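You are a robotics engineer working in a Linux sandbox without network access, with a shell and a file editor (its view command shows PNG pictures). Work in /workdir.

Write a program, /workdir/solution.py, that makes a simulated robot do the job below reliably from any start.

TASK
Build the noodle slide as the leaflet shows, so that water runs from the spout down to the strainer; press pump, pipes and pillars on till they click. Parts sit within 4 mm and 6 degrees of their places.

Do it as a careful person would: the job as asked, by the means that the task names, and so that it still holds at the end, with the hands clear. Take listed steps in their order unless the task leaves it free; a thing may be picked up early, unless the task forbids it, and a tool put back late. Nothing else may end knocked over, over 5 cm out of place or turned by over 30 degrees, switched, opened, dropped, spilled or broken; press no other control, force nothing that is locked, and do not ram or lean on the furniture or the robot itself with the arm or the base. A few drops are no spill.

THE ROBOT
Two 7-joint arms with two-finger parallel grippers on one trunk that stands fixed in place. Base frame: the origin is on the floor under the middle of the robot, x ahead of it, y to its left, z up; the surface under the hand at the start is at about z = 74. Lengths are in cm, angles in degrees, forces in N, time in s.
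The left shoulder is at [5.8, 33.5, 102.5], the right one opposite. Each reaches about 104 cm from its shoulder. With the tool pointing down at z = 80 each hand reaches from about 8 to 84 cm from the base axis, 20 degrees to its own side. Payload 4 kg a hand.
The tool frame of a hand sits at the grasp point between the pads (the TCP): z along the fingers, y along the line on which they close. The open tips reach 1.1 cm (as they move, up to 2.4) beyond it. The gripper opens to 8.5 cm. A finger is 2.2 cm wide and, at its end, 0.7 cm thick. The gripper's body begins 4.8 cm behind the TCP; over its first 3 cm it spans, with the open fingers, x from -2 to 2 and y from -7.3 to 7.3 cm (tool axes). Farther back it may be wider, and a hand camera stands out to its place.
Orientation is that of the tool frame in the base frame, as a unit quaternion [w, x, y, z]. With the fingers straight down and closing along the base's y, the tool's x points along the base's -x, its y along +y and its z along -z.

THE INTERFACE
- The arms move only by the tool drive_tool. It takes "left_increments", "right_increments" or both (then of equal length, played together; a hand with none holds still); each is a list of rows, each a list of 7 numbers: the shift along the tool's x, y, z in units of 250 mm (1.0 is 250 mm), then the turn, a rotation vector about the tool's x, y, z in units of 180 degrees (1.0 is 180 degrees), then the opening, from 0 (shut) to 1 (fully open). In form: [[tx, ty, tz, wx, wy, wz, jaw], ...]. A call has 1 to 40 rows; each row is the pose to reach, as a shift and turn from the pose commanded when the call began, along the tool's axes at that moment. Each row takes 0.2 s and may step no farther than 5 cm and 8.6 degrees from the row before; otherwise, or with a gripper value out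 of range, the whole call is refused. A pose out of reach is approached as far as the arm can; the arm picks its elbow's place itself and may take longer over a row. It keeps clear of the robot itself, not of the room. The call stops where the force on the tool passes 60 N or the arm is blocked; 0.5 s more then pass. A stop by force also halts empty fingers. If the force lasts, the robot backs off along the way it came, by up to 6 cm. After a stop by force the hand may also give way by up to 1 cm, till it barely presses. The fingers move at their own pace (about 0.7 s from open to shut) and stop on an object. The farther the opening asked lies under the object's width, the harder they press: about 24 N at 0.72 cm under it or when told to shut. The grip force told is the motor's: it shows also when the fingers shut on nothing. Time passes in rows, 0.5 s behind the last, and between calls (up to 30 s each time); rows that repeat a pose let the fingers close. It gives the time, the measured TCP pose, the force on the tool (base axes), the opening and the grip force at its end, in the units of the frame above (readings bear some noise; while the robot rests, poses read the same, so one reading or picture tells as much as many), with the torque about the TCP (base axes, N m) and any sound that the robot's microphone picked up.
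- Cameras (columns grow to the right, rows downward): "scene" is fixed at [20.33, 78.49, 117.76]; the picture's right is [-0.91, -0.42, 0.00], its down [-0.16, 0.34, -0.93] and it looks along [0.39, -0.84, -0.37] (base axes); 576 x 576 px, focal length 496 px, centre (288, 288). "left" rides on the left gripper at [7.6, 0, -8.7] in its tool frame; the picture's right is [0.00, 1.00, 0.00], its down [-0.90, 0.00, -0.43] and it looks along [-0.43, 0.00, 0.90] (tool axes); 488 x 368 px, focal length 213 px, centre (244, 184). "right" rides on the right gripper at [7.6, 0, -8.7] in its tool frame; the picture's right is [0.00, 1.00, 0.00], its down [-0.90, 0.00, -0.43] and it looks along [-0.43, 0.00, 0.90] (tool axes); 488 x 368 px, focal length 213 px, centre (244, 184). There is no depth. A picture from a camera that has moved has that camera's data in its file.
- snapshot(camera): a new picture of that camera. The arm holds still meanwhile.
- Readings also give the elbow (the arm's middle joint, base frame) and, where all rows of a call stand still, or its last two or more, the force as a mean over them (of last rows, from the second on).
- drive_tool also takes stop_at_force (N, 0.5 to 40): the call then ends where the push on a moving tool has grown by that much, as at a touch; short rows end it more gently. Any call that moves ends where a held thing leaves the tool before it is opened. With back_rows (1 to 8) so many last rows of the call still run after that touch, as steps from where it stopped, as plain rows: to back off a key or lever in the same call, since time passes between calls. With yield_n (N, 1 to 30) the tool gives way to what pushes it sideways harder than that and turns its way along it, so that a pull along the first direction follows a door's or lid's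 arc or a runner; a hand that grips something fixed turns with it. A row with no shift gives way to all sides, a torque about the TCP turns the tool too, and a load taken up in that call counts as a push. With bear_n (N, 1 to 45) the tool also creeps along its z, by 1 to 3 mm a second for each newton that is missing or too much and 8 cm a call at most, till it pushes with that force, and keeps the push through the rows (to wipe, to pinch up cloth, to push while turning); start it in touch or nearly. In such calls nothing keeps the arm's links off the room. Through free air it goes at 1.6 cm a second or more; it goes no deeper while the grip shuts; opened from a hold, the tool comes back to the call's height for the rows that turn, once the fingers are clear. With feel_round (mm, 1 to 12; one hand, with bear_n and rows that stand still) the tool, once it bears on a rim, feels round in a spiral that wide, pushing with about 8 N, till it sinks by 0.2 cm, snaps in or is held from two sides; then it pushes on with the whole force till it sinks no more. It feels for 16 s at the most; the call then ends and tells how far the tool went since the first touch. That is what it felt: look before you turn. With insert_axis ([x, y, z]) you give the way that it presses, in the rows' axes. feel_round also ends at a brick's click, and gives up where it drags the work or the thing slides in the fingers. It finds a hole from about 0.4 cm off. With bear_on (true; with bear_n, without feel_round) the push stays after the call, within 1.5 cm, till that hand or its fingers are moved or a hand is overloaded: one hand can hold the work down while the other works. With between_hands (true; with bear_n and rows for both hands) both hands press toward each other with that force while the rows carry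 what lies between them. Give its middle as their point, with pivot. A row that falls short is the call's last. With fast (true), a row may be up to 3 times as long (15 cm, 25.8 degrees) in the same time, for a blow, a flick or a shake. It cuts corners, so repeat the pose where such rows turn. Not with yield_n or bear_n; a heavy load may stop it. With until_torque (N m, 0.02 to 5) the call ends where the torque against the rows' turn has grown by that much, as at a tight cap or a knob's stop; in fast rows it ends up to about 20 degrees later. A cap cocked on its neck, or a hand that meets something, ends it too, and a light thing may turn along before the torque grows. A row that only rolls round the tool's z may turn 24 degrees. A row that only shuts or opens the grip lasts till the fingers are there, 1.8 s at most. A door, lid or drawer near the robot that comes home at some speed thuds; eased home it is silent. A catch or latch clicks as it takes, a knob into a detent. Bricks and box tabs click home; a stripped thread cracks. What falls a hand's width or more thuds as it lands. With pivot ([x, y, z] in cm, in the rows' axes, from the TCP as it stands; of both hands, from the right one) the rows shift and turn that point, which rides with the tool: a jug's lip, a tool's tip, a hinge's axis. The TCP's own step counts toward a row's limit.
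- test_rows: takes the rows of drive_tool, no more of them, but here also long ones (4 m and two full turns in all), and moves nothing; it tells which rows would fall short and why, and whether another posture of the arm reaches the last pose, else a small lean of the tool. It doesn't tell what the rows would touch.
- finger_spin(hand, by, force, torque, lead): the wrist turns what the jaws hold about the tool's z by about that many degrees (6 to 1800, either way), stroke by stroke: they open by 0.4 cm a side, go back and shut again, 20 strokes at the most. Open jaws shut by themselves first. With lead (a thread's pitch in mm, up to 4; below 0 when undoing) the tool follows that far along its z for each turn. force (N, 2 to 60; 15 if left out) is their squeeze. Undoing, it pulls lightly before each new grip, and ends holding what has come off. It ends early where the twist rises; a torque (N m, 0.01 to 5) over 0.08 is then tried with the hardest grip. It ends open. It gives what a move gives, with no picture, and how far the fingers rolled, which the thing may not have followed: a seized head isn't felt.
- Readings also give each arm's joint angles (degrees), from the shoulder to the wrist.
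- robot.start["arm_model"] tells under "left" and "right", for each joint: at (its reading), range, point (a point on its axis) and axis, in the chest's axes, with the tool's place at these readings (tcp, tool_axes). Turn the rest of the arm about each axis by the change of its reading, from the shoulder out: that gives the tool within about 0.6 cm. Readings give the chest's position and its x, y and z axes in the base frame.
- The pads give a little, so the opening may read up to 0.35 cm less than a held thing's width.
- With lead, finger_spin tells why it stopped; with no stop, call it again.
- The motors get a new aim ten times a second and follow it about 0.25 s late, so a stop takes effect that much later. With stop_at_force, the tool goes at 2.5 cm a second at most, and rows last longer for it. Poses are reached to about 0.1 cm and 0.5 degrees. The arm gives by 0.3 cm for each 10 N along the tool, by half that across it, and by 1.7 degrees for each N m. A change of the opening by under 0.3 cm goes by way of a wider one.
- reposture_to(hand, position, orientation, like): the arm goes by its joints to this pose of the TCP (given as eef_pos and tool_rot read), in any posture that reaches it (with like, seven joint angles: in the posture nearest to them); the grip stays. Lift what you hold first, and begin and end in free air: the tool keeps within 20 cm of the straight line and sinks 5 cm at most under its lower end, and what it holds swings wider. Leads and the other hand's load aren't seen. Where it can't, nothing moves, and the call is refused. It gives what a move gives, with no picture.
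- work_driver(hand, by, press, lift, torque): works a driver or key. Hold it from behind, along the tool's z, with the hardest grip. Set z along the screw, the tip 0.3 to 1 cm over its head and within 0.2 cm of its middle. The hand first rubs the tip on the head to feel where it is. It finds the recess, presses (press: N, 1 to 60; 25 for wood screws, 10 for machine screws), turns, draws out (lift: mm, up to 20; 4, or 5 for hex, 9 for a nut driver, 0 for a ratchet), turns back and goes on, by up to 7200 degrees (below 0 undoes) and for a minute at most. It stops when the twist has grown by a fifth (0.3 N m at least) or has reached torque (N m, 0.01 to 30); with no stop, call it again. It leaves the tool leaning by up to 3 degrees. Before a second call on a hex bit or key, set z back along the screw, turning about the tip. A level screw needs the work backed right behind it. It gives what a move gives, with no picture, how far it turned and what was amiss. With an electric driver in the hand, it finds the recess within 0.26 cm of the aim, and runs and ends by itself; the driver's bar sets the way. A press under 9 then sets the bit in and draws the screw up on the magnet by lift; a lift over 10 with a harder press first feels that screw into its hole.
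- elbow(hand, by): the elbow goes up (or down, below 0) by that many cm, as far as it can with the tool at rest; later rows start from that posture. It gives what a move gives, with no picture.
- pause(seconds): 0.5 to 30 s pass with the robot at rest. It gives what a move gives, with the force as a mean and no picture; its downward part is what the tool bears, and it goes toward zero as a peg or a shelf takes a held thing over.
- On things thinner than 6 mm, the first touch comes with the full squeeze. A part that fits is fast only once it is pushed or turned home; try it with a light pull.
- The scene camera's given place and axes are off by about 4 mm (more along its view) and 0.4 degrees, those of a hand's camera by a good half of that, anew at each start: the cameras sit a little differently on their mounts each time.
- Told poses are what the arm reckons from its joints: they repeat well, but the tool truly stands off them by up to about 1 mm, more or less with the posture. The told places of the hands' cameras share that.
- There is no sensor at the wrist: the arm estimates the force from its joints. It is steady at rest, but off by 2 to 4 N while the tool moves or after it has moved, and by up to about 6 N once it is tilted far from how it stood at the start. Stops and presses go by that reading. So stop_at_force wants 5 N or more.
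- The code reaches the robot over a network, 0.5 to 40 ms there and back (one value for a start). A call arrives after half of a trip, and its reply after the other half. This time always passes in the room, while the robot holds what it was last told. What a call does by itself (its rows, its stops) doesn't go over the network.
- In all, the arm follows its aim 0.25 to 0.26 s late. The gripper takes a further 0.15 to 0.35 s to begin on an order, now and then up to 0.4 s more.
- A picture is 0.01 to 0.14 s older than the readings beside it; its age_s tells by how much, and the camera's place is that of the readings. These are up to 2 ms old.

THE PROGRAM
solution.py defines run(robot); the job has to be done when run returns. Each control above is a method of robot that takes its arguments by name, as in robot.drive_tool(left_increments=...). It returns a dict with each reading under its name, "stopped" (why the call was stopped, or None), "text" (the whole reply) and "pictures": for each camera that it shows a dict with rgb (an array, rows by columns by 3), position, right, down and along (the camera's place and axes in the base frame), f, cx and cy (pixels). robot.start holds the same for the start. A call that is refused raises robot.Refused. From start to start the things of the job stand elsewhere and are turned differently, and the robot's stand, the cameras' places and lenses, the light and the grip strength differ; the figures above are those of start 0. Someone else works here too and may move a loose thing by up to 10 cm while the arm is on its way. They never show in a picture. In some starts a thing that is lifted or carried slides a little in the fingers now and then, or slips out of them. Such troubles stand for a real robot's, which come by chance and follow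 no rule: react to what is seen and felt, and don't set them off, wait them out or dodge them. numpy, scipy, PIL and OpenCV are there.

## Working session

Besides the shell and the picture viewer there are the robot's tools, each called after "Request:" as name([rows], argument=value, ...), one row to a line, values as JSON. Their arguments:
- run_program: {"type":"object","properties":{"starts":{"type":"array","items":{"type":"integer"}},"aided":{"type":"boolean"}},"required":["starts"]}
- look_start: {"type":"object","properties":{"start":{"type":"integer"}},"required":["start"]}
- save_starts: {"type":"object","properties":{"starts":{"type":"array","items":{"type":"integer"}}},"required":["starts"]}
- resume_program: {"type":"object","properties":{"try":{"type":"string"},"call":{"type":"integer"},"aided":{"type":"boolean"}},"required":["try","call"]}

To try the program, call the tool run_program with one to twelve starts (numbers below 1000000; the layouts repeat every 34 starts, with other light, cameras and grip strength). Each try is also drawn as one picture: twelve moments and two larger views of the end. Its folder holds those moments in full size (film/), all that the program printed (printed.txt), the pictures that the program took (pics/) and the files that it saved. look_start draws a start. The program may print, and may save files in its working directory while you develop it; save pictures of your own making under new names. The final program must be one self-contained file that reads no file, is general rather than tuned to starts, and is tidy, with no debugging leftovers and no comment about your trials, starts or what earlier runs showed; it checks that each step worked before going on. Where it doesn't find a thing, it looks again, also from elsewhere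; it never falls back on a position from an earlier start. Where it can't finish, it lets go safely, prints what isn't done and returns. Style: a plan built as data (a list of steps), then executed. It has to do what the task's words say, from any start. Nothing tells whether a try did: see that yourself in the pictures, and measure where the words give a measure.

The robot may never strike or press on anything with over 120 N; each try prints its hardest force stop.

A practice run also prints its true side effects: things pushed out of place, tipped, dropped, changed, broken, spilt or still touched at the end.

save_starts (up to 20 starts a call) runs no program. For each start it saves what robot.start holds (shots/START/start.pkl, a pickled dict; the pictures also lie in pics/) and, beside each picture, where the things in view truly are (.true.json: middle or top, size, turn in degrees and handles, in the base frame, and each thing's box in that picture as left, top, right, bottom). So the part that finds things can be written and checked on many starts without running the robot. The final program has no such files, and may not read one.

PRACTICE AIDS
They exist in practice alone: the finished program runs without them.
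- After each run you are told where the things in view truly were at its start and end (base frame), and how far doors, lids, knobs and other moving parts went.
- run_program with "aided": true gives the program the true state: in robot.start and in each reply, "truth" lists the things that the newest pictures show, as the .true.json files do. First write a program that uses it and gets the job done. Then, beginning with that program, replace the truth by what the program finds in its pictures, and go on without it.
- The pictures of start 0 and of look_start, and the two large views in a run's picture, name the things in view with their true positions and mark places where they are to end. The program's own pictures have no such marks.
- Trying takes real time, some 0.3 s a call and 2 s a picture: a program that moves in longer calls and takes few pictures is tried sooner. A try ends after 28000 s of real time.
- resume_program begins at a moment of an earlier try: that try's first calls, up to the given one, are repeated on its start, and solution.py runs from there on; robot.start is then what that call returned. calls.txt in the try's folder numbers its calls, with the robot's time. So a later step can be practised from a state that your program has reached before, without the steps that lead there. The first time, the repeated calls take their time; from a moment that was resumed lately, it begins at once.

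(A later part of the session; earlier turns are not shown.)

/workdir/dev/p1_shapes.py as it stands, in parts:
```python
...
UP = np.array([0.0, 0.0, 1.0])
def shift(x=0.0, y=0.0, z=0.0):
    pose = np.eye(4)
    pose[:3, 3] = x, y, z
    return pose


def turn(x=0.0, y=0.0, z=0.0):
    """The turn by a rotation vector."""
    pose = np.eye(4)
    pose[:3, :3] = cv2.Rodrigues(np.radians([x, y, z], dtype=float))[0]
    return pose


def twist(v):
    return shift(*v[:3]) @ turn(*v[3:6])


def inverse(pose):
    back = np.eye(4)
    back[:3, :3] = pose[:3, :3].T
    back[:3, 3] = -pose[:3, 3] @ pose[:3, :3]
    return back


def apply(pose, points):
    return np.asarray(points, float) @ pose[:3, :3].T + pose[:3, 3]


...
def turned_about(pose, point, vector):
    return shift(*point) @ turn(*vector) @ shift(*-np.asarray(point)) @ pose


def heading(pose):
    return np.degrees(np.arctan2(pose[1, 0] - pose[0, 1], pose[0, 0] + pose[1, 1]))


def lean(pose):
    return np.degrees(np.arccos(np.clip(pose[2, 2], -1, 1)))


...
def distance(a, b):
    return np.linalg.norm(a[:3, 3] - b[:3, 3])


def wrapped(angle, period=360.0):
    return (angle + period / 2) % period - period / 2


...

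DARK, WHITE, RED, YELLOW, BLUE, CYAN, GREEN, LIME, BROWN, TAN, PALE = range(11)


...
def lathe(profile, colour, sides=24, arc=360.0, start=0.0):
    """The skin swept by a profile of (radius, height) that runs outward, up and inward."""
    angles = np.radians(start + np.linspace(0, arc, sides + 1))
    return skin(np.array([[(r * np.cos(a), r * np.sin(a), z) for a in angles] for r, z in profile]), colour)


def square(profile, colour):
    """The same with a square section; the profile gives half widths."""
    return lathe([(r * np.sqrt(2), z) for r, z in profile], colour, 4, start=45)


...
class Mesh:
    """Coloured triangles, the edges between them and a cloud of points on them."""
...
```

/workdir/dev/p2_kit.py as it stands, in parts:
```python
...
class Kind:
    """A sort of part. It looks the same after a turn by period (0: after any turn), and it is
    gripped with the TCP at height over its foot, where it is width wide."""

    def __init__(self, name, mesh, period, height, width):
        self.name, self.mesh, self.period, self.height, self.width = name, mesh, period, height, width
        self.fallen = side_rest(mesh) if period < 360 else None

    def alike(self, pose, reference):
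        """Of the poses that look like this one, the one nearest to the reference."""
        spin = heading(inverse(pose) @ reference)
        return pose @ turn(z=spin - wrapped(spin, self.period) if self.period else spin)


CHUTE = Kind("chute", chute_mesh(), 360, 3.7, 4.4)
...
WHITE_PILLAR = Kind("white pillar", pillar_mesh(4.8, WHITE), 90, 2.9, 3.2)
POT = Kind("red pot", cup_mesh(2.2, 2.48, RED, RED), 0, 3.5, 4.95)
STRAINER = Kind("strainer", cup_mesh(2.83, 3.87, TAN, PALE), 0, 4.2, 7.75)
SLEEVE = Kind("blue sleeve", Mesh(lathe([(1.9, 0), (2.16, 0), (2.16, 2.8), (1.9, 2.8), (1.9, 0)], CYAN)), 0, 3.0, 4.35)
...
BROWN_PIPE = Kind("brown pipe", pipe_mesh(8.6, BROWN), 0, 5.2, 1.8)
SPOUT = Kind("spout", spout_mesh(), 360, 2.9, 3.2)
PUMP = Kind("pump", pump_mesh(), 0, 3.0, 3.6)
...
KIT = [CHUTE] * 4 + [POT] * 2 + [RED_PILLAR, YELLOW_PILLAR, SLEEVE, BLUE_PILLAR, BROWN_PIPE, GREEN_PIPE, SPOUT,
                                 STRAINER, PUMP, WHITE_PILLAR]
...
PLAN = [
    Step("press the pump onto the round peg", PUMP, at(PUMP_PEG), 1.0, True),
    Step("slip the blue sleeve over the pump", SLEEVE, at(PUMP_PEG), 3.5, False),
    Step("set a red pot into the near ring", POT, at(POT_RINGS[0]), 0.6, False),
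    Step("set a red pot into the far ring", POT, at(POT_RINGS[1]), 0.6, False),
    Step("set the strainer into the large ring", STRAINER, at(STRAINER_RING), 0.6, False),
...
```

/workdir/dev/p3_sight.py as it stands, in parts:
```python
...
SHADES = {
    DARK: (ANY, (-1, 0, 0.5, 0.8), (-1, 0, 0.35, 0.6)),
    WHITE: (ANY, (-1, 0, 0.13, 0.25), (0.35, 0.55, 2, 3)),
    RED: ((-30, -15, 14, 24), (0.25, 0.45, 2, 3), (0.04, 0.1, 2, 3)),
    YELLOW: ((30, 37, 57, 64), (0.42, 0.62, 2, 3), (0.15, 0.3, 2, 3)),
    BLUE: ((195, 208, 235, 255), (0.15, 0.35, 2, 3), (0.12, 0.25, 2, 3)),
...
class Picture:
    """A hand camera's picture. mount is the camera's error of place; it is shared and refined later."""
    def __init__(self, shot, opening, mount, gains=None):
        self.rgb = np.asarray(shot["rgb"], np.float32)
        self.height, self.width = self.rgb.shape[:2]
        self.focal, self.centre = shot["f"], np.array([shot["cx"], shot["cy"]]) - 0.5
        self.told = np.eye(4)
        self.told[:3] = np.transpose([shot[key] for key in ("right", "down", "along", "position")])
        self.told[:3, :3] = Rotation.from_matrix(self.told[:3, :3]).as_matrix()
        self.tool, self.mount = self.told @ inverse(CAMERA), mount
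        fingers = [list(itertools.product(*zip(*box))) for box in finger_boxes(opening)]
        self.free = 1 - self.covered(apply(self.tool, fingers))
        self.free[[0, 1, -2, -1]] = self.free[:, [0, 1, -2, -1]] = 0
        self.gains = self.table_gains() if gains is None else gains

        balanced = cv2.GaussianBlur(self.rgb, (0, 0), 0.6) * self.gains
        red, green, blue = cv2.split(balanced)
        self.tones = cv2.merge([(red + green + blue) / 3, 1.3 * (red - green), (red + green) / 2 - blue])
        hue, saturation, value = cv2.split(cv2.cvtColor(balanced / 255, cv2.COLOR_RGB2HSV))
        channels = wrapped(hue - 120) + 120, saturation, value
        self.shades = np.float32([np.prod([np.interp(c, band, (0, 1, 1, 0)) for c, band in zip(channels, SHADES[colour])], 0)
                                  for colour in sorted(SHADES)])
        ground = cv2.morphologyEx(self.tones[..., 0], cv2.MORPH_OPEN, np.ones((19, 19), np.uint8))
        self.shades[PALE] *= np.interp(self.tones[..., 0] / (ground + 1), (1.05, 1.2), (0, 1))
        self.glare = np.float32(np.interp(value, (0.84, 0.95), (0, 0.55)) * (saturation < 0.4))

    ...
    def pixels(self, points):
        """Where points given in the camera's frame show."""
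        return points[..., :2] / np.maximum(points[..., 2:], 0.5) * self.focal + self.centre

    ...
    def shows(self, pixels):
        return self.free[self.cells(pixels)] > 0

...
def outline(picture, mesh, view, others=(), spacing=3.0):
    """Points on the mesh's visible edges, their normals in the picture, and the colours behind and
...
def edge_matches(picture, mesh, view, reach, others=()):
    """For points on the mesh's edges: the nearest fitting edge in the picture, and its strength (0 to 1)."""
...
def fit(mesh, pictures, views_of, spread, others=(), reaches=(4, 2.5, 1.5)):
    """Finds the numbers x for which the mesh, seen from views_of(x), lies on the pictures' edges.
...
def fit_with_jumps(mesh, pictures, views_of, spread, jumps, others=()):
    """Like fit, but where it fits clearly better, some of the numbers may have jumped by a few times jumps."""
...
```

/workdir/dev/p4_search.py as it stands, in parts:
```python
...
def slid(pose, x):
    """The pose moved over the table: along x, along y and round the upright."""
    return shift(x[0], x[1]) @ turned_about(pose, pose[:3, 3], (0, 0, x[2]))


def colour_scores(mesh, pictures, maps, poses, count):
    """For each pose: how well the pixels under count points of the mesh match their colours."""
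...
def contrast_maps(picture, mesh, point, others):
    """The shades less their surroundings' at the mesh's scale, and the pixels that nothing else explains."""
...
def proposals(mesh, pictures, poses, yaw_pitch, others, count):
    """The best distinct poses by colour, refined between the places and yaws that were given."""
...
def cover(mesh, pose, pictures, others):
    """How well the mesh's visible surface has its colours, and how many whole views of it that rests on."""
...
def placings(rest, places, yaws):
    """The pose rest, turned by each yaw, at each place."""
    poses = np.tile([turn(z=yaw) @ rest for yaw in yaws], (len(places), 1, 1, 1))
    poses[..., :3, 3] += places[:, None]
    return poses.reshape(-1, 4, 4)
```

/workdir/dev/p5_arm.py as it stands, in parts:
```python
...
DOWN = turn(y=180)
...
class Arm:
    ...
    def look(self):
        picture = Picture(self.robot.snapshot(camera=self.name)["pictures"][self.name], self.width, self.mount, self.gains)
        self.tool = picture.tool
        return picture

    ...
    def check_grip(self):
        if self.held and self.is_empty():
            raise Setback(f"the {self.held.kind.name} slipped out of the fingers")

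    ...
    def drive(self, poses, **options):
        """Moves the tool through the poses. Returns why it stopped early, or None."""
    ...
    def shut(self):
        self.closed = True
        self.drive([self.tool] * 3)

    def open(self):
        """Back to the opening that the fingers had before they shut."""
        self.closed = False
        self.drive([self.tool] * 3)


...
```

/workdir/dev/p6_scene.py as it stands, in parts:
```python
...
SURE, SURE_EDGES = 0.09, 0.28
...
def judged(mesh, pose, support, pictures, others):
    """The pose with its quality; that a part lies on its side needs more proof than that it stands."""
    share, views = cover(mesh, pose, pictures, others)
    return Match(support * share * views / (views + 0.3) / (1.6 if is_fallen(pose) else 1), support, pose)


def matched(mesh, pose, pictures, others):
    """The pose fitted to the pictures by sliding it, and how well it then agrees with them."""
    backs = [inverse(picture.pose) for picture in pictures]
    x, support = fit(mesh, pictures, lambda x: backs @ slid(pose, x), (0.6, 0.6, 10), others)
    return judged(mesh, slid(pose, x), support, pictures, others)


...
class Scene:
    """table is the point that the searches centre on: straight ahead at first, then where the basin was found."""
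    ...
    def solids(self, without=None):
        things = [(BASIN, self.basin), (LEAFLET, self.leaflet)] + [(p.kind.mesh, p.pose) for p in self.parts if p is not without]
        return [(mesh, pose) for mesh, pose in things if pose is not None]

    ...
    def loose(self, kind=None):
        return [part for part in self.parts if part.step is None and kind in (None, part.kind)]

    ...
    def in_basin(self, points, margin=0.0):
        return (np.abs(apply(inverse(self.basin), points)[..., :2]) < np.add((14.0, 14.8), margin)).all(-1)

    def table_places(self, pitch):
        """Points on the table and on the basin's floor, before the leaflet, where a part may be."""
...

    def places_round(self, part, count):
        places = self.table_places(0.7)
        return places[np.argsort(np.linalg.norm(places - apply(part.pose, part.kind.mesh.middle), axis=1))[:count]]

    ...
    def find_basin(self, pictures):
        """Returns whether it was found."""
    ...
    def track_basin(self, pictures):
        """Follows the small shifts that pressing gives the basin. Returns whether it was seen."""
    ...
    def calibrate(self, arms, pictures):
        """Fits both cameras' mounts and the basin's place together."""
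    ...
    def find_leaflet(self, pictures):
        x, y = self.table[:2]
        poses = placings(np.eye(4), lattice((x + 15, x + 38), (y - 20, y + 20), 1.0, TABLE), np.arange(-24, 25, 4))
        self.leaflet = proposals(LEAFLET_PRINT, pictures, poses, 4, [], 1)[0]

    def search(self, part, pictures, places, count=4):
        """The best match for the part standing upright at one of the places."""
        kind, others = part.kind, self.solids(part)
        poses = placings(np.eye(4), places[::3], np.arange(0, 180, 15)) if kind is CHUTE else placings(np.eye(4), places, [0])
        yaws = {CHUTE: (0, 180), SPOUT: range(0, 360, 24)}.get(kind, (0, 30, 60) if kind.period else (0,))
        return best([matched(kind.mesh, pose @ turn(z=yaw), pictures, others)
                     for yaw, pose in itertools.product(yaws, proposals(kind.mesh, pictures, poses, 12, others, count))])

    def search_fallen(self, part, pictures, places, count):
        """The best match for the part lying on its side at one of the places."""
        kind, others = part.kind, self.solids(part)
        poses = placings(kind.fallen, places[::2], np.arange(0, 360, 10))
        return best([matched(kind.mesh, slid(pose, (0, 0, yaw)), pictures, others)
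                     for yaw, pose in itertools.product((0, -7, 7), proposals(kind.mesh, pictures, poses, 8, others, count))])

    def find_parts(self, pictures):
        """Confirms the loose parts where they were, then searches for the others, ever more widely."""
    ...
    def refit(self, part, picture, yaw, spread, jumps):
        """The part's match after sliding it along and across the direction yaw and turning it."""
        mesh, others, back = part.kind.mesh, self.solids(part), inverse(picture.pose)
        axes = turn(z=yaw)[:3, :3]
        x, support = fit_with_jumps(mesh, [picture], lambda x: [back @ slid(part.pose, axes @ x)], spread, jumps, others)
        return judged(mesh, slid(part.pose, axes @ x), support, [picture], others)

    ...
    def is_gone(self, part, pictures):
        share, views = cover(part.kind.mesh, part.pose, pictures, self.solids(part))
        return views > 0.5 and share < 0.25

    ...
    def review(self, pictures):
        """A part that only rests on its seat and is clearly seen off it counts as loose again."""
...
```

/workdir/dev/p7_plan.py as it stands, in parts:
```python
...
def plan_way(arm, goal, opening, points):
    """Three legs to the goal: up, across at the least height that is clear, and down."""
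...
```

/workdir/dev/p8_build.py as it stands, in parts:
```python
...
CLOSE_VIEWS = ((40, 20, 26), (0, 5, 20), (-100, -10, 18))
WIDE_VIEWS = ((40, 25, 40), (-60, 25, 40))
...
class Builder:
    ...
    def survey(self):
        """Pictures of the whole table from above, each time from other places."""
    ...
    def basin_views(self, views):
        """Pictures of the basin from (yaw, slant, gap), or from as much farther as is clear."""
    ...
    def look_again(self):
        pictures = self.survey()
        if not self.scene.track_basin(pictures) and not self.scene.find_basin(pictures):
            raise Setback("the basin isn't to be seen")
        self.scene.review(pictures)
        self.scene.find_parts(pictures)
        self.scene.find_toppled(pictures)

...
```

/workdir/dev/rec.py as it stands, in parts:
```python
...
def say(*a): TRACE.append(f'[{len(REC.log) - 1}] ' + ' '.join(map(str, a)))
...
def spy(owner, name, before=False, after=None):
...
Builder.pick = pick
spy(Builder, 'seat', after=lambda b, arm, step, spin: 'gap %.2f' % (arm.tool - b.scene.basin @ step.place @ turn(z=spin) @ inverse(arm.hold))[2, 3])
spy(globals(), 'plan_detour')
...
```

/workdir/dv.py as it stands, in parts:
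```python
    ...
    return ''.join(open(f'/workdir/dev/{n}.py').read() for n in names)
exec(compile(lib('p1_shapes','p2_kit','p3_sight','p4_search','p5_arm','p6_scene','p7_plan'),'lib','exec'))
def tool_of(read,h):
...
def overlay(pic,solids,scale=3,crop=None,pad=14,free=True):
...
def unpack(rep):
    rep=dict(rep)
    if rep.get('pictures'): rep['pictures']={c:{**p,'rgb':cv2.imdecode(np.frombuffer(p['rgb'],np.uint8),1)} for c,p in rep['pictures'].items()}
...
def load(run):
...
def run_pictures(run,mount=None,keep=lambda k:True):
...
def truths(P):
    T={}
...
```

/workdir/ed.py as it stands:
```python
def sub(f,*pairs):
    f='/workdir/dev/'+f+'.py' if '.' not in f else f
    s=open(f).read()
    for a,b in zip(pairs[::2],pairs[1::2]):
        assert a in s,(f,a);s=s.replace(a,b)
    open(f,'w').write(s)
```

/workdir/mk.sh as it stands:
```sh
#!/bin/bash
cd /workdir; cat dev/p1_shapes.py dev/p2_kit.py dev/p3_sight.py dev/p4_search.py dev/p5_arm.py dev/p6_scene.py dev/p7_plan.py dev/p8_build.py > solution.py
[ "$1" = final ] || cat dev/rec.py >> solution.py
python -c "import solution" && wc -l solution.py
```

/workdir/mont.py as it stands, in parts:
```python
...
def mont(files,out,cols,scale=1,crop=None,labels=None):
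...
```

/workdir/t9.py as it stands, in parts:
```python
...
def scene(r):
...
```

```bash
cd /workdir; python - <<'E'
from ed import sub
sub('p6_scene','''def best(matches):''','''def aimed(kind, pose, pictures):
    """A spout's thin nozzle is sought apart from its cap: the pose is turned to where it clearly shows."""
    if kind is not SPOUT:
        return pose
    yaws = np.arange(-180, 180, 2)
    scores, counts = np.zeros((2, len(yaws)))
    for (k, yaw), picture in itertools.product(enumerate(yaws), pictures):
        view = inverse(picture.pose) @ pose @ turn(z=yaw)
        points, normals, found, strength = edge_matches(picture, kind.mesh, view, 4)
        miss = np.sum(picture.pixels(apply(view, points)) * normals, 1) - found
        hits = (strength * np.exp(-(miss / 2.4) ** 2))[points[:, 0] > 1.9]
        scores[k], counts[k] = scores[k] + np.sum(hits - 0.12), counts[k] + len(hits)
    gain = (scores - scores[np.abs(yaws) <= 4].max()) / (np.maximum(counts, counts[np.abs(yaws) <= 40].max()) + 10)
    return pose @ turn(z=yaws[scores.argmax()]) if gain[scores.argmax()] > 0.15 else pose


def best(matches):''',
'''        axes = turn(z=yaw)[:3, :3]
        x, support = fit_with_jumps(mesh, [picture], lambda x: [back @ slid(part.pose, axes @ x)], spread, jumps, others)
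        return judged(mesh, slid(part.pose, axes @ x), support, [picture], others)''',
'''        pose, axes = aimed(part.kind, part.pose, [picture]), turn(z=yaw)[:3, :3]
        x, support = fit_with_jumps(mesh, [picture], lambda x: [back @ slid(pose, axes @ x)], spread, jumps, others)
        return judged(mesh, slid(pose, axes @ x), support, [picture], others)''',
'''        backs = [inverse(picture.pose) @ seat for picture in pictures]
        x, support = fit_with_jumps(kind.mesh, pictures, lambda x: backs @ twist(x), (0.15, 0.15, 0.2, 1, 1, 2),
                                    (0.4, 0.4, 0.5, 5, 5, 5 * bool(kind.period)), others)
        error = kind.alike(twist(x), np.eye(4))
''','''        start = aimed(kind, seat, pictures)
        backs = [inverse(picture.pose) @ start for picture in pictures]
        x, support = fit_with_jumps(kind.mesh, pictures, lambda x: backs @ twist(x), (0.15, 0.15, 0.2, 1, 1, 2),
                                    (0.4, 0.4, 0.5, 5, 5, 5 * (kind is CHUTE)), others)
        error = kind.alike(inverse(seat) @ start @ twist(x), np.eye(4))
''',
'''    def review(self, pictures):
        """A part that only rests on its seat and is clearly seen off it counts as loose again."""
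        for part in self.parts:
            if part.step and not part.step.clicks and part.kind is not SLEEVE:
                found, misfit = self.misfit(part, part.step, pictures)
                if found.quality > SURE and misfit > 1.5:
                    part.step, part.pose = None, found.pose
                elif self.is_gone(part, pictures):
                    part.step, part.pose = None, None
''','''    def unseated(self, pictures):
        """Of the parts that only rest on their seats: those clearly seen off them, each with its pose if known."""
        for part in self.parts:
            if part.step and not part.step.clicks and part.kind is not SLEEVE:
                found, misfit = self.misfit(part, part.step, pictures)
                if found.quality > SURE and misfit > 2:
                    yield part, found.pose
                elif self.is_gone(part, pictures):
                    yield part, None
''')
sub('p8_build','''        self.scene.review(pictures)
        self.scene.find_parts(pictures)''','''        for part, pose in self.scene.unseated(pictures):
            part.step, part.pose = None, pose
        self.scene.find_parts(pictures)''',
'''        """A last look at the whole slide."""
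        pictures = self.basin_views(WIDE_VIEWS)
        self.scene.track_basin(pictures)
        self.scene.review(pictures)
''','''        """A last look at the whole slide; a doubt is settled from other places."""
        pictures = self.basin_views(WIDE_VIEWS)
        self.scene.track_basin(pictures)
        if any(self.scene.unseated(pictures)):
            self.look_again()
''',
'''        kind, view = arm.held.kind, inverse(picture.pose) @ arm.tool
        x, support = fit_with_jumps(kind.mesh, [picture], lambda x: [view @ twist(x) @ arm.hold],
                                    (0.08, 0.03, 0.04, 0.2, 0.5, 0.5), (0.35, 0, 0.35, 0, 4, 6 * (kind is SPOUT)))
        arm.hold = twist(x) @ arm.hold
''','''        kind, view = arm.held.kind, inverse(picture.pose) @ arm.tool
        hold = inverse(arm.tool) @ aimed(kind, arm.tool @ arm.hold, [picture])
        x, support = fit_with_jumps(kind.mesh, [picture], lambda x: [view @ twist(x) @ hold],
                                    (0.08, 0.03, 0.04, 0.2, 0.5, 2 if kind is SPOUT else 0.5), (0.35, 0, 0.35, 0, 4, 0))
        arm.hold = twist(x) @ hold
''',
'''        free_turn = 6 if kind is SPOUT else 0
        found = self.scene.refit(part, arm.look(), heading(arm.tool @ DOWN), (0.2, 0.1, 1 + free_turn / 2), (0.35, 0, free_turn))
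''','''        found = self.scene.refit(part, arm.look(), heading(arm.tool @ DOWN), (0.2, 0.1, 4 if kind is SPOUT else 1), (0.35, 0, 0))
''')
E
./mk.sh; cat > t43.py <<'E'
from dv import *
D=pickle.load(open('spout.pkl','rb'));rng=np.random.default_rng(1);res=[];t=time.time()
for d in D:
    p=Picture(unpack({'pictures':{'c':d['shot']}})['pictures']['c'],d['w'],d['mount'],d['gains']);back=inverse(p.pose)
    if d['w']>7.5 and d['T'][2,3]<90: continue
    r=[]
    for off in (0,rng.choice([-14,14,-28,28,100])):
        T=slid(d['T'],(*rng.normal(0,.07,2),off));T=aimed(SPOUT,T,[p])
        x,s=fit(SPOUT.mesh,[p],lambda x:[back@slid(T,x)],(.2,.2,4));r+=[wrapped(heading(slid(T,x))-heading(d['T'])),s]
    res.append([d['w'],d['T'][2,3]>90,*r])
    if abs(r[0])>5: print(d['run'],d['call'],round(d['w'],1),np.round(r,2))
res=np.array(res)
for name,m in (('table',(res[:,0]<5.2)&(res[:,1]==0)),('top',(res[:,0]<5.2)&(res[:,1]==1)),('other',res[:,0]>=5.2)):
    print(name,m.sum(),'err pct',np.percentile(abs(res[m,2]),(50,90,99)).round(1),'support',np.percentile(res[m,3],(1,10,50)).round(2),'corrected',np.mean(abs(res[m,4])<4.5).round(2))
print((time.time()-t)/len(res)/2)
E
python t43.py; grep -h "misfit ->" runs/01[7-9]*/trace.txt runs/02*/trace.txt | grep -v "9[56]\.[0-9 ]*\] yaw" | sed 's/.*) \([0-9.]*\)).*/\1/' | sort -rn | head -12 | tr '\n' ' '
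```

```text
1566 solution.py
015_start15 362 8.5 [-97.55   0.29 -98.04   0.27]
016_start14 311 4.4 [104.   0. 106.   0.]
021_start39 412 8.5 [-175.06    0.43 -175.54    0.42]
021_start46 365 8.5 [145.48   0.46 -26.56   0.53]
021_start48 308 4.4 [108.92   0.44 106.     0.  ]
table 129 err pct [ 0.5  1.4 75.5] support [0.   0.2  0.51] corrected 0.72
top 86 err pct [0.6 1.6 3.1] support [0.   0.4  0.54] corrected 0.77
other 72 err pct [  0.3   1.7 154.1] support [0.   0.   0.53] corrected 0.26
0.17341173899713708
1.68 1.33 1.31 1.28 0.61 0.59 0.59 0.58 0.57 0.56 0.54 0.53 
```

```bash
cd /workdir; grep -n "find_parts" runs/021_start41/trace.txt | head -2 | cut -c1-600; awk '/^\[12[0-9]\] attempt/{f=1} f' runs/021_start41/trace.txt | head -9 | cut -c1-200; echo; awk '/^\[125\]    !! attempt/{f=1} f' runs/021_start38/trace.txt | grep -v "track_basin" | sed 's/find_parts.*pump:/find pump:/' | head -30 | cut -c1-200; cat t28.py
```

```text
3:[20]     find_parts ->  chute:[41.8  0.8] chute:[70.9 20.1] chute:[62.1 20. ] chute:[53.4 18.9] red pot:[ 44.1 -27.6] red pot:[ 76.3 -40.3] red pillar:[ 86.1 -42.5] yellow pillar:[ 46.  -34.6] blue sleeve:[ 68.9 -38.7] blue pillar:[ 80.7 -23.4] brown pipe:[ 73.9 -52.5] green pipe:[ 60.7 -47. ] spout:[44.1 26.2] strainer:[47.2 -6.3] pump:[ 41.4 -41.7] white pillar:[ 58. -33.] 72s
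63:[146]     find_parts ->  chute:[41.9  0.9] chute:[70.9 20.2] chute:[62.1 20. ] chute:[53.5 19. ] red pillar:[ 86.2 -42.5] yellow pillar:[ 46.  -34.6] blue pillar:[ 80.8 -23.4] brown pipe:[ 74.  -52.5] green pipe:[ 60.8 -47. ] spout:[44.1 26.2] strainer:[ 48.1 -54.6] white pillar:[ 58.1 -33. ] 8s
[122] attempt  set the strainer into the large ring 0
[122]     plan_detour -> (T(6.0 right strainer <[47.21 -6.26 76.74] yaw178.2 lean75.2> tilt42 o8.5 [0.19 0.   2.21] 165 105) <[ 68.82 -36.91  74.  ] yaw0.0 lean0.0>)  10s
[122] pick  T(6.0 right strainer <[47.21 -6.26 76.74] yaw178.2 lean75.2> tilt42 o8.5 [0.19 0.   2.21] 165 105)
[126]     relocate ->  strainerNone 
[126]    !! pick the strainer isn't where it was
[126]    !! attempt the strainer isn't where it was
[126] look_again 
[146]     track_basin -> True <[61.46 -8.   74.  ] yaw-0.0 lean0.0> 
[146]     misfit -> ((0.36 0.39 <[ 59.32 -10.64  74.61] yaw-0.0 lean1.0>) 0.33)  

[125]    !! attempt the pump slipped out of the fingers
[127] look_again 
[146]     find pump:[ 46.  -21.3] white pillar:[ 53.1 -38.1] 
[146] attempt  press the pump onto the round peg 1
[146] pick  T(2.3 left pump <[ 46.01 -21.32  74.  ] yaw-16.8 lean0.0> tilt0 o5.1 [0. 0. 3.] 120 165)
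[150]     relocate ->  pump<[ 46.14 -21.08  74.  ] yaw103.2 lean0.0> 
[152]       {'stop_at_force': 9.0} -> [46.14, -21.1, 77.02] F[0.6, -0.3, -1.6] w5.12  
[155]    !! pick the fingers missed the pump
[155]    !! fit_part the fingers missed the pump
[155]    !! attempt the fingers missed the pump
[157] look_again 
[168]     unwind ->  [-31.5   6.1   1.6  93.8  -0.4  79.8   8. ] 
[176]     find pump:[ 46.1 -21.2] white pillar:[ 53.1 -38.2] 
[176] attempt  press the pump onto the round peg 1
[176] pick  T(2.8 left pump <[ 46.13 -21.27  74.  ] yaw-6.1 lean0.0> tilt0 o5.1 [0. 0. 3.] 120 165)
[178]     unwind ->  [-30.2   6.2   3.   93.8  -0.6  80.1   8.2] 
[181]     relocate ->  pump<[ 46.18 -21.16  74.  ] yaw113.9 lean0.0> 
[183]       {'stop_at_force': 9.0} -> [46.19, -21.08, 76.96] F[-0.7, -1.2, -0.5] w5.12  
[186]    !! pick the fingers missed the pump
[186]    !! fit_part the fingers missed the pump
[186]    !! attempt the fingers missed the pump
[188] look_again 
[206]     find pump:[ 46.2 -21.3] white pillar:[ 53.1 -38.2] 
[206] attempt  press the pump onto the round peg 2
[206]     plan_detour -> (T(16.5 left pump <[ 46.64 -19.66  75.82] yaw-105.5 lean90.0> tilt126 o4.3 [-1.28  0.    1.46] 0 0) <[44.43 37.67 75.82] yaw90.0 lean90.0>)  19s
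[206] pick  T(16.5 left pump <[ 46.64 -19.66  75.82] yaw-105.5 lean90.0> tilt126 o4.3 [-1.28  0.    1.46] 0 0)
[210]     relocate ->  pump<[ 46.68 -19.65  75.82] yaw-104.2 lean90.0> 
[212]       {'stop_at_force': 9.0} -> [46.36, -21.08, 77.06] F[-1.4, -0.1, -0.5] w4.32  
[216]     pick ->  w3.52 hold <[ 0.08  0.04 -0.06] yaw0.1 lean0.7> 22s
[220]     check_hold -> ([-0.11 -0.01  0.12  0.01 -0.34  0.04] 0.41)
from dv import *
np.set_printoptions(precision=2,suppress=True,linewidth=200)
# first surveys: find_parts against truth
for pat in sys.argv[1:]:
  for d in sorted(glob.glob(f'runs/{pat}*')):
    run=d[5:];P,m=run_pictures(run);P=P[:8];T=truths(P);sc=Scene();t=time.time();assert sc.find_basin(P);sc.find_leaflet(P);sc.find_parts(P);bad=[];qs=[]
    for p in sc.parts:
        if p.pose is None: bad.append(p.kind.name+' none');continue
        b=min([b for a,b,_ in T if KIND[a] is p.kind],key=lambda b:distance(b,p.pose))
        y=abs(wrapped(heading(b)-heading(p.pose),p.kind.period)) if p.kind.period else 0
        if distance(b,p.pose)>.6 or y>7 or lean(p.pose)>1: bad.append(f'{p.kind.name} d{distance(b,p.pose):.1f} y{y:.0f} l{lean(p.pose):.0f}')
        qs.append((round(matched(p.kind.mesh,p.pose,P,sc.solids(p)).quality,2),p.kind.name))
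    print(run,bad,[(float(a),b) for a,b in sorted(qs)[:3]],f'{time.time()-t:.0f}s',flush=True)
```

```bash
cd /workdir; python - <<'E'
from ed import sub
sub('p6_scene','np.arange(-180, 180, 2)','np.arange(-40, 41, 2)',
'''    gain = (scores - scores[np.abs(yaws) <= 4].max()) / (np.maximum(counts, counts[np.abs(yaws) <= 40].max()) + 10)
    return pose @ turn(z=yaws[scores.argmax()]) if gain[scores.argmax()] > 0.15 else pose
''','''    gain = (scores.max() - scores[np.abs(yaws) <= 4].max()) / (counts.max() + 10)
    return pose @ turn(z=yaws[scores.argmax()]) if gain > 0.15 else pose
''')
E
cat > t44.py <<'E'
from dv import *
np.set_printoptions(precision=2,suppress=True,linewidth=200)
ims=[];lab=[]
def add(p,m,T,l):
    im=overlay(p,[(m,T)],3,True,14,free=False)
    if im.shape[0]<900: ims.append(cv2.resize(im,None,fx=220/max(im.shape[:2]),fy=220/max(im.shape[:2]),interpolation=cv2.INTER_AREA));lab.append(l)
P,m=run_pictures('021_start41',keep=lambda k:k<=20)
T=shift(48.3,-54.6,74);q=matched(STRAINER.mesh,T,P,[]);print('strainer',q.quality,q.edges,cover(STRAINER.mesh,q.pose,P,[]))
for p in P:
    c=cover(STRAINER.mesh,q.pose,[p],[]);print(p.call,np.round(c,2))
    if c[1]>.2: add(p,STRAINER.mesh,q.pose,f's{p.call}')
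for lo,hi in ((127,146),(157,176),(188,206)):
    P,m=run_pictures('021_start38',keep=lambda k:lo<k<=hi)
    for T in (shift(46.1,-21.2,74),shift(46.64,-19.66,75.82)@turn(z=-105.5)@turn(y=90)):
        q=matched(PUMP.mesh,T,P,[]);print('pump',lean(T).round(),round(q.quality,3),round(q.edges,3),np.round(cover(PUMP.mesh,q.pose,P,[]),2))
    if lo==127:
        for p in P:
            if cover(PUMP.mesh,q.pose,[p],[])[1]>.3: add(p,PUMP.mesh,q.pose,f'p{p.call}')
mont(ims,'v/a.png',6,1.0,labels=lab)
E
python t44.py
```

```text
strainer 0.2585817511572844 0.318892612196074 (np.float64(0.9325051846315496), np.float64(1.9999999802687727))
4 [0.05 0.  ]
6 [0.05 0.  ]
8 [0.05 0.  ]
10 [0.05 0.  ]
14 [0.91 1.  ]
16 [0.05 0.  ]
18 [0.05 0.  ]
20 [0.96 1.  ]
pump 0.0 0.237 0.301 [0.9  2.05]
pump 90.0 0.313 0.636 [0.9  2.14]
pump 0.0 0.208 0.264 [0.86 3.  ]
pump 90.0 0.315 0.627 [0.88 3.11]
pump 0.0 0.206 0.268 [0.84 3.45]
pump 90.0 0.295 0.587 [0.87 3.42]
```

View /workdir/v/a.png

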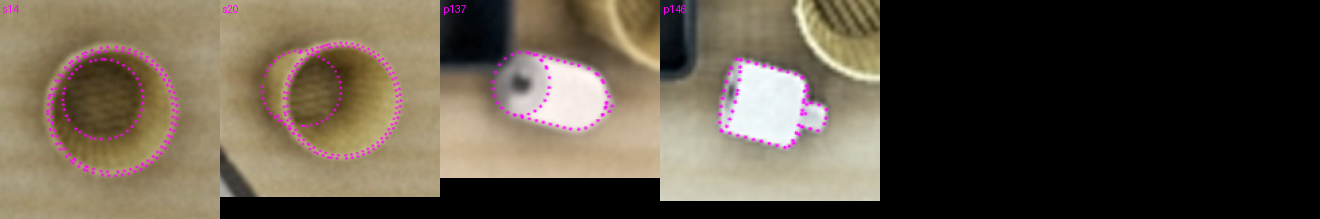

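```bash
cd /workdir; cat > t45.py <<'E'
from dv import *
np.set_printoptions(precision=2,suppress=True,linewidth=200)
# rank of the true strainer / pump / white pillar among the proposals in first surveys
for pat in sys.argv[1:]:
  for d in sorted(glob.glob(f'runs/{pat}*')):
    run=d[5:];P,m=run_pictures(run,keep=lambda k:k<24);P=P[:8];T=truths(P);sc=Scene();assert sc.find_basin(P);sc.find_leaflet(P);out=[]
    for a,b,_ in T: [p for p in sc.parts if p.kind is KIND[a] and p.pose is None][0].pose=b
    pl=sc.table_places(1.0);pl=pl[~sc.in_basin(pl,1)]
    for p in sc.parts:
        if p.kind in (STRAINER,PUMP,WHITE_PILLAR,BROWN_PIPE,SPOUT) and p.pose is not None:
            t=time.time();pr=proposals(p.kind.mesh,P,placings(np.eye(4),pl,[0]),12,sc.solids(p),12)
            dd=[distance(x,p.pose) for x in pr];k=int(np.argmin(dd));out.append(f'{p.kind.name[:5]} {k}/{dd[k]:.1f}')
    print(run,' '.join(out),flush=True)
E
(python t45.py 021_start3 021_start40 021_start41 021_start42 > o1.txt & python t45.py 021_start43 021_start45 021_start46 021_start48 021_start5 021_start6 > o2.txt; wait); cat o1.txt o2.txt
```

```text
021_start36 brown 0/0.1 spout 0/0.1 strai 0/0.1 pump 0/0.2 white 0/0.1
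021_start38 brown 0/0.1 spout 0/0.2 strai 0/0.4 pump 0/0.1 white 0/0.0
021_start39 brown 0/0.1 spout 7/0.1 strai 2/0.0 pump 0/0.1 white 4/0.3
021_start40 brown 0/0.0 spout 0/0.1 strai 4/0.2 pump 0/0.1 white 0/0.1
021_start41 brown 0/0.1 spout 3/0.4 strai 1/51.5 pump 0/0.1 white 0/0.2
021_start42 brown 0/0.1 spout 0/0.1 strai 0/0.1 pump 0/0.2 white 0/0.1
021_start43 brown 0/0.1 spout 2/0.2 strai 6/0.1 pump 0/0.1 white 0/0.1
021_start45 brown 0/0.2 spout 0/0.2 strai 0/0.2 pump 0/0.0 white 0/0.2
021_start46 brown 0/0.2 spout 0/0.2 strai 11/0.0 pump 0/0.1 white 0/0.1
021_start48 brown 0/0.0 spout 3/0.7 strai 0/0.2 pump 0/0.2 white 0/0.3
021_start52 brown 0/0.1 spout 2/0.1 strai 5/0.2 pump 0/0.2 white 0/0.3
021_start69 brown 0/0.1 spout 0/0.1 strai 0/0.1 pump 0/0.1 white 0/0.2
```

```bash
cd /workdir; python - <<'E'
from ed import sub
sub('p1_shapes','''DARK, WHITE, RED, YELLOW, BLUE, CYAN, GREEN, LIME, BROWN, TAN, PALE = range(11)
''','''# EDGE isn't a colour: it stands for any sharp change of colour.
DARK, WHITE, RED, YELLOW, BLUE, CYAN, GREEN, LIME, BROWN, TAN, PALE, EDGE = range(12)
''')
sub('p2_kit','''    """A sort of part. It looks the same after a turn by period (0: after any turn), and it is
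    gripped with the TCP at height over its foot, where it is width wide."""

    def __init__(self, name, mesh, period, height, width):
        self.name, self.mesh, self.period, self.height, self.width = name, mesh, period, height, width
''','''    """A sort of part. It looks the same after a turn by period (0: after any turn), and it is
    gripped with the TCP at height over its foot, where it is width wide. A part that has the
    table's colour is spotted by its cue, a piece of its outline."""

    def __init__(self, name, mesh, period, height, width, cue=None):
        self.name, self.mesh, self.period, self.height, self.width = name, mesh, period, height, width
        self.cue = cue or mesh
''','''0, 4.2, 7.75)''','''0, 4.2, 7.75, Mesh(lathe([(3.95, 4), (3.55, 4)], EDGE)))''')
sub('p3_sight','''        self.shades = np.float32([np.prod([np.interp(c, band, (0, 1, 1, 0)) for c, band in zip(channels, SHADES[colour])], 0)
                                  for colour in sorted(SHADES)])
''','''        shades = [np.prod([np.interp(c, band, (0, 1, 1, 0)) for c, band in zip(channels, SHADES[colour])], 0)
                  for colour in sorted(SHADES)]
        slopes = np.sum(np.square(np.gradient(self.tones, axis=(0, 1))), (0, 3))
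        self.shades = np.float32(shades + [cv2.GaussianBlur(slopes / (slopes + 6 ** 2), (0, 0), 1.5)])
''')
sub('p6_scene','''proposals(kind.mesh, pictures, poses, 12, others, count))])''','''proposals(kind.cue, pictures, poses, 12, others, count))])''',
'''        return best([matched(kind.mesh, slid(pose, (0, 0, yaw)), pictures, others)
                     for yaw, pose in itertools.product((0, -7, 7), proposals(kind.mesh, pictures, poses, 8, others, count))])''',
'''        yaws = range(0, 360, 30) if kind.mesh.radius < 4 else (0, -7, 7, 180)
        return best([matched(kind.mesh, turned_about(pose, apply(pose, kind.mesh.middle), (0, 0, yaw)), pictures, others)
                     for yaw, pose in itertools.product(yaws, proposals(kind.mesh, pictures, poses, 8, others, count))])''')
E
./mk.sh; sed -i 's/proposals(p.kind.mesh,/proposals(p.kind.cue,/; s/(STRAINER,PUMP,WHITE_PILLAR,BROWN_PIPE,SPOUT)/(STRAINER,SPOUT)/; s/print(run,/print(run[1:3]+run[9:],/' t45.py; python -c "
from dv import *
print([(k.name,round(k.mesh.radius,1)) for k in set(KIT)])"
(python t45.py 021_start  > o1.txt & python t45.py 016 015 > o2.txt; wait); cat o1.txt o2.txt | tr '\n' ';'
```

```text
1572 solution.py
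[('red pot', np.float64(3.2)), ('pump', np.float64(3.0)), ('red pillar', np.float64(8.7)), ('green pipe', np.float64(6.1)), ('blue sleeve', np.float64(2.6)), ('blue pillar', np.float64(4.9)), ('chute', np.float64(9.6)), ('brown pipe', np.float64(4.5)), ('spout', np.float64(4.2)), ('strainer', np.float64(4.4)), ('yellow pillar', np.float64(6.8)), ('white pillar', np.float64(3.3))]
2136 spout 0/0.1 strai 0/0.1;2138 spout 0/0.2 strai 1/0.1;2139 spout 7/0.1 strai 0/0.2;2140 spout 0/0.1 strai 0/0.1;2141 spout 3/0.4 strai 9/64.5;2142 spout 0/0.1 strai 0/0.3;2143 spout 2/0.2 strai 0/0.1;2145 spout 0/0.2 strai 1/0.3;2146 spout 0/0.2 strai 2/0.1;2148 spout 3/0.7 strai 1/0.3;2152 spout 2/0.1 strai 0/0.1;2169 spout 0/0.1 strai 0/0.2;1611 spout 0/0.1 strai 0/0.2;1612 spout 0/0.2 strai 0/0.2;1613 spout 0/0.2 strai 0/0.1;1614 spout 1/0.3 strai 0/0.0;1616 spout 1/0.2 strai 3/0.3;1617 spout 2/0.2 strai 3/0.1;1618 spout 0/0.4 strai 0/0.1;1619 spout 1/0.3 strai 0/0.1;163 spout 1/0.2 strai 0/0.1;1634 spout 1/0.2 strai 0/0.2;1635 spout 0/0.0 strai 0/0.2;169 spout 4/0.0 strai 0/0.1;1515 spout 0/0.2 strai 1/0.1;
```

```bash
cd /workdir; cat > t46.py <<'E'
from dv import *
np.set_printoptions(precision=2,suppress=True,linewidth=200)
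P,m=run_pictures('021_start41',keep=lambda k:k<24);P=P[:8];T=truths(P);sc=Scene();sc.find_basin(P);sc.find_leaflet(P);print(sc.leaflet[:3,3],heading(sc.leaflet))
for a,b,_ in T: [p for p in sc.parts if p.kind is KIND[a] and p.pose is None][0].pose=b
p=[p for p in sc.parts if p.kind is STRAINER][0];print(p.pose[:3,3])
pl=sc.table_places(1.0);pl=pl[~sc.in_basin(pl,1)];print(np.linalg.norm(pl-p.pose[:3,3],axis=1).min())
maps=[contrast_maps(q,STRAINER.cue,pl.mean(0),sc.solids(p)) for q in P]
poses=placings(np.eye(4),pl,[0]);s=colour_scores(STRAINER.cue,P,maps,poses,300)
print(colour_scores(STRAINER.cue,P,maps,p.pose[None],300));print([(pl[i,:2].round().tolist(),round(s[i],2)) for i in np.argsort(-s)[:40:3]])
ims=[]
for k in (4,7):
    ims+=[P[k].rgb.astype(np.uint8),np.repeat(np.clip(maps[k][0][EDGE]*maps[k][1]*255,0,255).astype(np.uint8)[...,None],3,2)]
mont(ims,'v/a.png',2,1.0)
E
python t46.py
```

```text
[86.56 -8.99 74.  ] 1.5263690190419008
[ 48.3 -54.6  74. ]
0.42738637328791584
[0.31]
[([70.0, 21.0], np.float64(0.35)), ([70.0, 19.0], np.float64(0.33)), ([70.0, 23.0], np.float64(0.31)), ([54.0, 24.0], np.float64(0.3)), ([54.0, 20.0], np.float64(0.29)), ([64.0, 20.0], np.float64(0.29)), ([56.0, 23.0], np.float64(0.28)), ([54.0, 19.0], np.float64(0.28)), ([59.0, 22.0], np.float64(0.27)), ([60.0, 16.0], np.float64(0.27)), ([59.0, 21.0], np.float64(0.26)), ([61.0, 26.0], np.float64(0.26)), ([53.0, 22.0], np.float64(0.26)), ([64.0, 22.0], np.float64(0.26))]
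```

View /workdir/v/a.png

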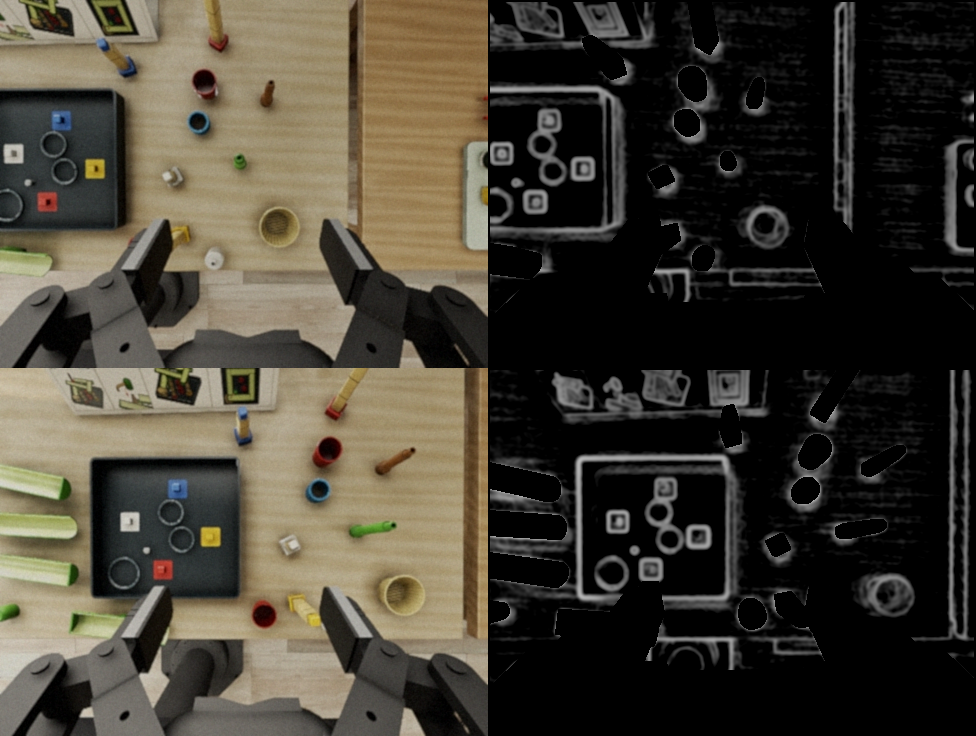

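```bash
cd /workdir; python - <<'E'
from ed import sub
sub('p6_scene','''        kind, others = part.kind, self.solids(part)
        poses = placings(np.eye(4), places[::3], np.arange(0, 180, 15))''','''        kind, others, places = part.kind, self.solids(part), self.vacant(places, part)
        poses = placings(np.eye(4), places[::3], np.arange(0, 180, 15))''',
'''    def places_round(self, part, count):''','''    def vacant(self, places, part):
        """Of the places, those where the other loose parts leave room for this one; never none."""
        taken = [apply(other.pose, other.kind.mesh.points) for other in self.loose() if other is not part and other.pose is not None]
        room = cKDTree(np.concatenate(taken)).query(places + UP * 2)[0] if taken else np.full(len(places), np.inf)
        return places[room >= min(part.kind.mesh.high[1] - 0.8, room.max())]

    def places_round(self, part, count):''')
sub('t45.py','placings(np.eye(4),pl,[0])','placings(np.eye(4),sc.vacant(pl,p),[0])')
E
./mk.sh; (python t45.py 021_start  > o1.txt & python t45.py 016 015 > o2.txt; wait); cat o1.txt o2.txt | tr '\n' ';'
```

```text
1578 solution.py
2136 spout 0/0.1 strai 0/0.1;2138 spout 0/0.2 strai 0/0.2;2139 spout 1/0.2 strai 0/0.2;2140 spout 0/0.1 strai 0/0.1;2141 spout 3/0.4 strai 0/0.3;2142 spout 0/0.1 strai 0/0.3;2143 spout 2/0.2 strai 0/0.1;2145 spout 0/0.2 strai 0/0.3;2146 spout 0/0.2 strai 0/0.2;2148 spout 1/0.6 strai 0/0.3;2152 spout 2/0.1 strai 0/0.1;2169 spout 0/0.1 strai 0/0.2;1611 spout 0/0.1 strai 0/0.2;1612 spout 0/0.2 strai 0/0.2;1613 spout 0/0.2 strai 0/0.1;1614 spout 1/0.3 strai 0/0.0;1616 spout 0/0.2 strai 0/0.3;1617 spout 0/0.1 strai 0/0.1;1618 spout 0/0.4 strai 0/0.1;1619 spout 1/0.3 strai 0/0.1;163 spout 0/0.2 strai 0/0.1;1634 spout 1/0.2 strai 0/0.2;1635 spout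 0/0.0 strai 0/0.2;169 spout 3/0.1 strai 0/0.1;1515 spout 0/0.2 strai 0/0.2;
```

```bash
cd /workdir; python - <<'E'
from ed import sub
sub('p8_build','''        self.scene.find_parts(pictures)
        self.scene.calibrate(self.arms, pictures + self.basin_views(CLOSE_VIEWS))''','''        self.scene.find_parts(pictures)
        if any(part.pose is None for part in self.scene.parts):
            self.scene.find_parts(pictures + self.survey())
        self.scene.calibrate(self.arms, pictures + self.basin_views(CLOSE_VIEWS))''')
s=open('dev/rec.py').read();a=s.index('DROPS = ');b=s.index("spy(Builder, 'seat'")
s=s[:a]+'''RATE, LEFT = 0.35, [2]
_travel = Builder.travel
def travel(b, arm, goal, opening=None):
    rng = np.random.default_rng(int(abs(arm.tool[0, 3] * 1000 + arm.tool[1, 3] * 77)))
    if arm.held and LEFT[0] and any(s.clicks and s.kind is arm.held.kind for s in PLAN) and distance(arm.tool, goal) > 8 and rng.random() < RATE:
        LEFT[0] -= 1
        way = sum(map(list, plan_way(arm, goal, arm.opening, b.scene.points(arm.held))), []); k = rng.integers(1, len(way))
        arm.drive(way[:k]); arm.closed = False; arm.drive(way[k:k + 1] * 2); say('TEST DROP', arm.held.kind.name, arm.tool[:3, 3]); arm.shut(); arm.check_grip()
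    _travel(b, arm, goal, opening)
Builder.travel = travel
'''+s[b:]
open('dev/rec.py','w').write(s)
E
./mk.sh
```

```text
1580 solution.py
```

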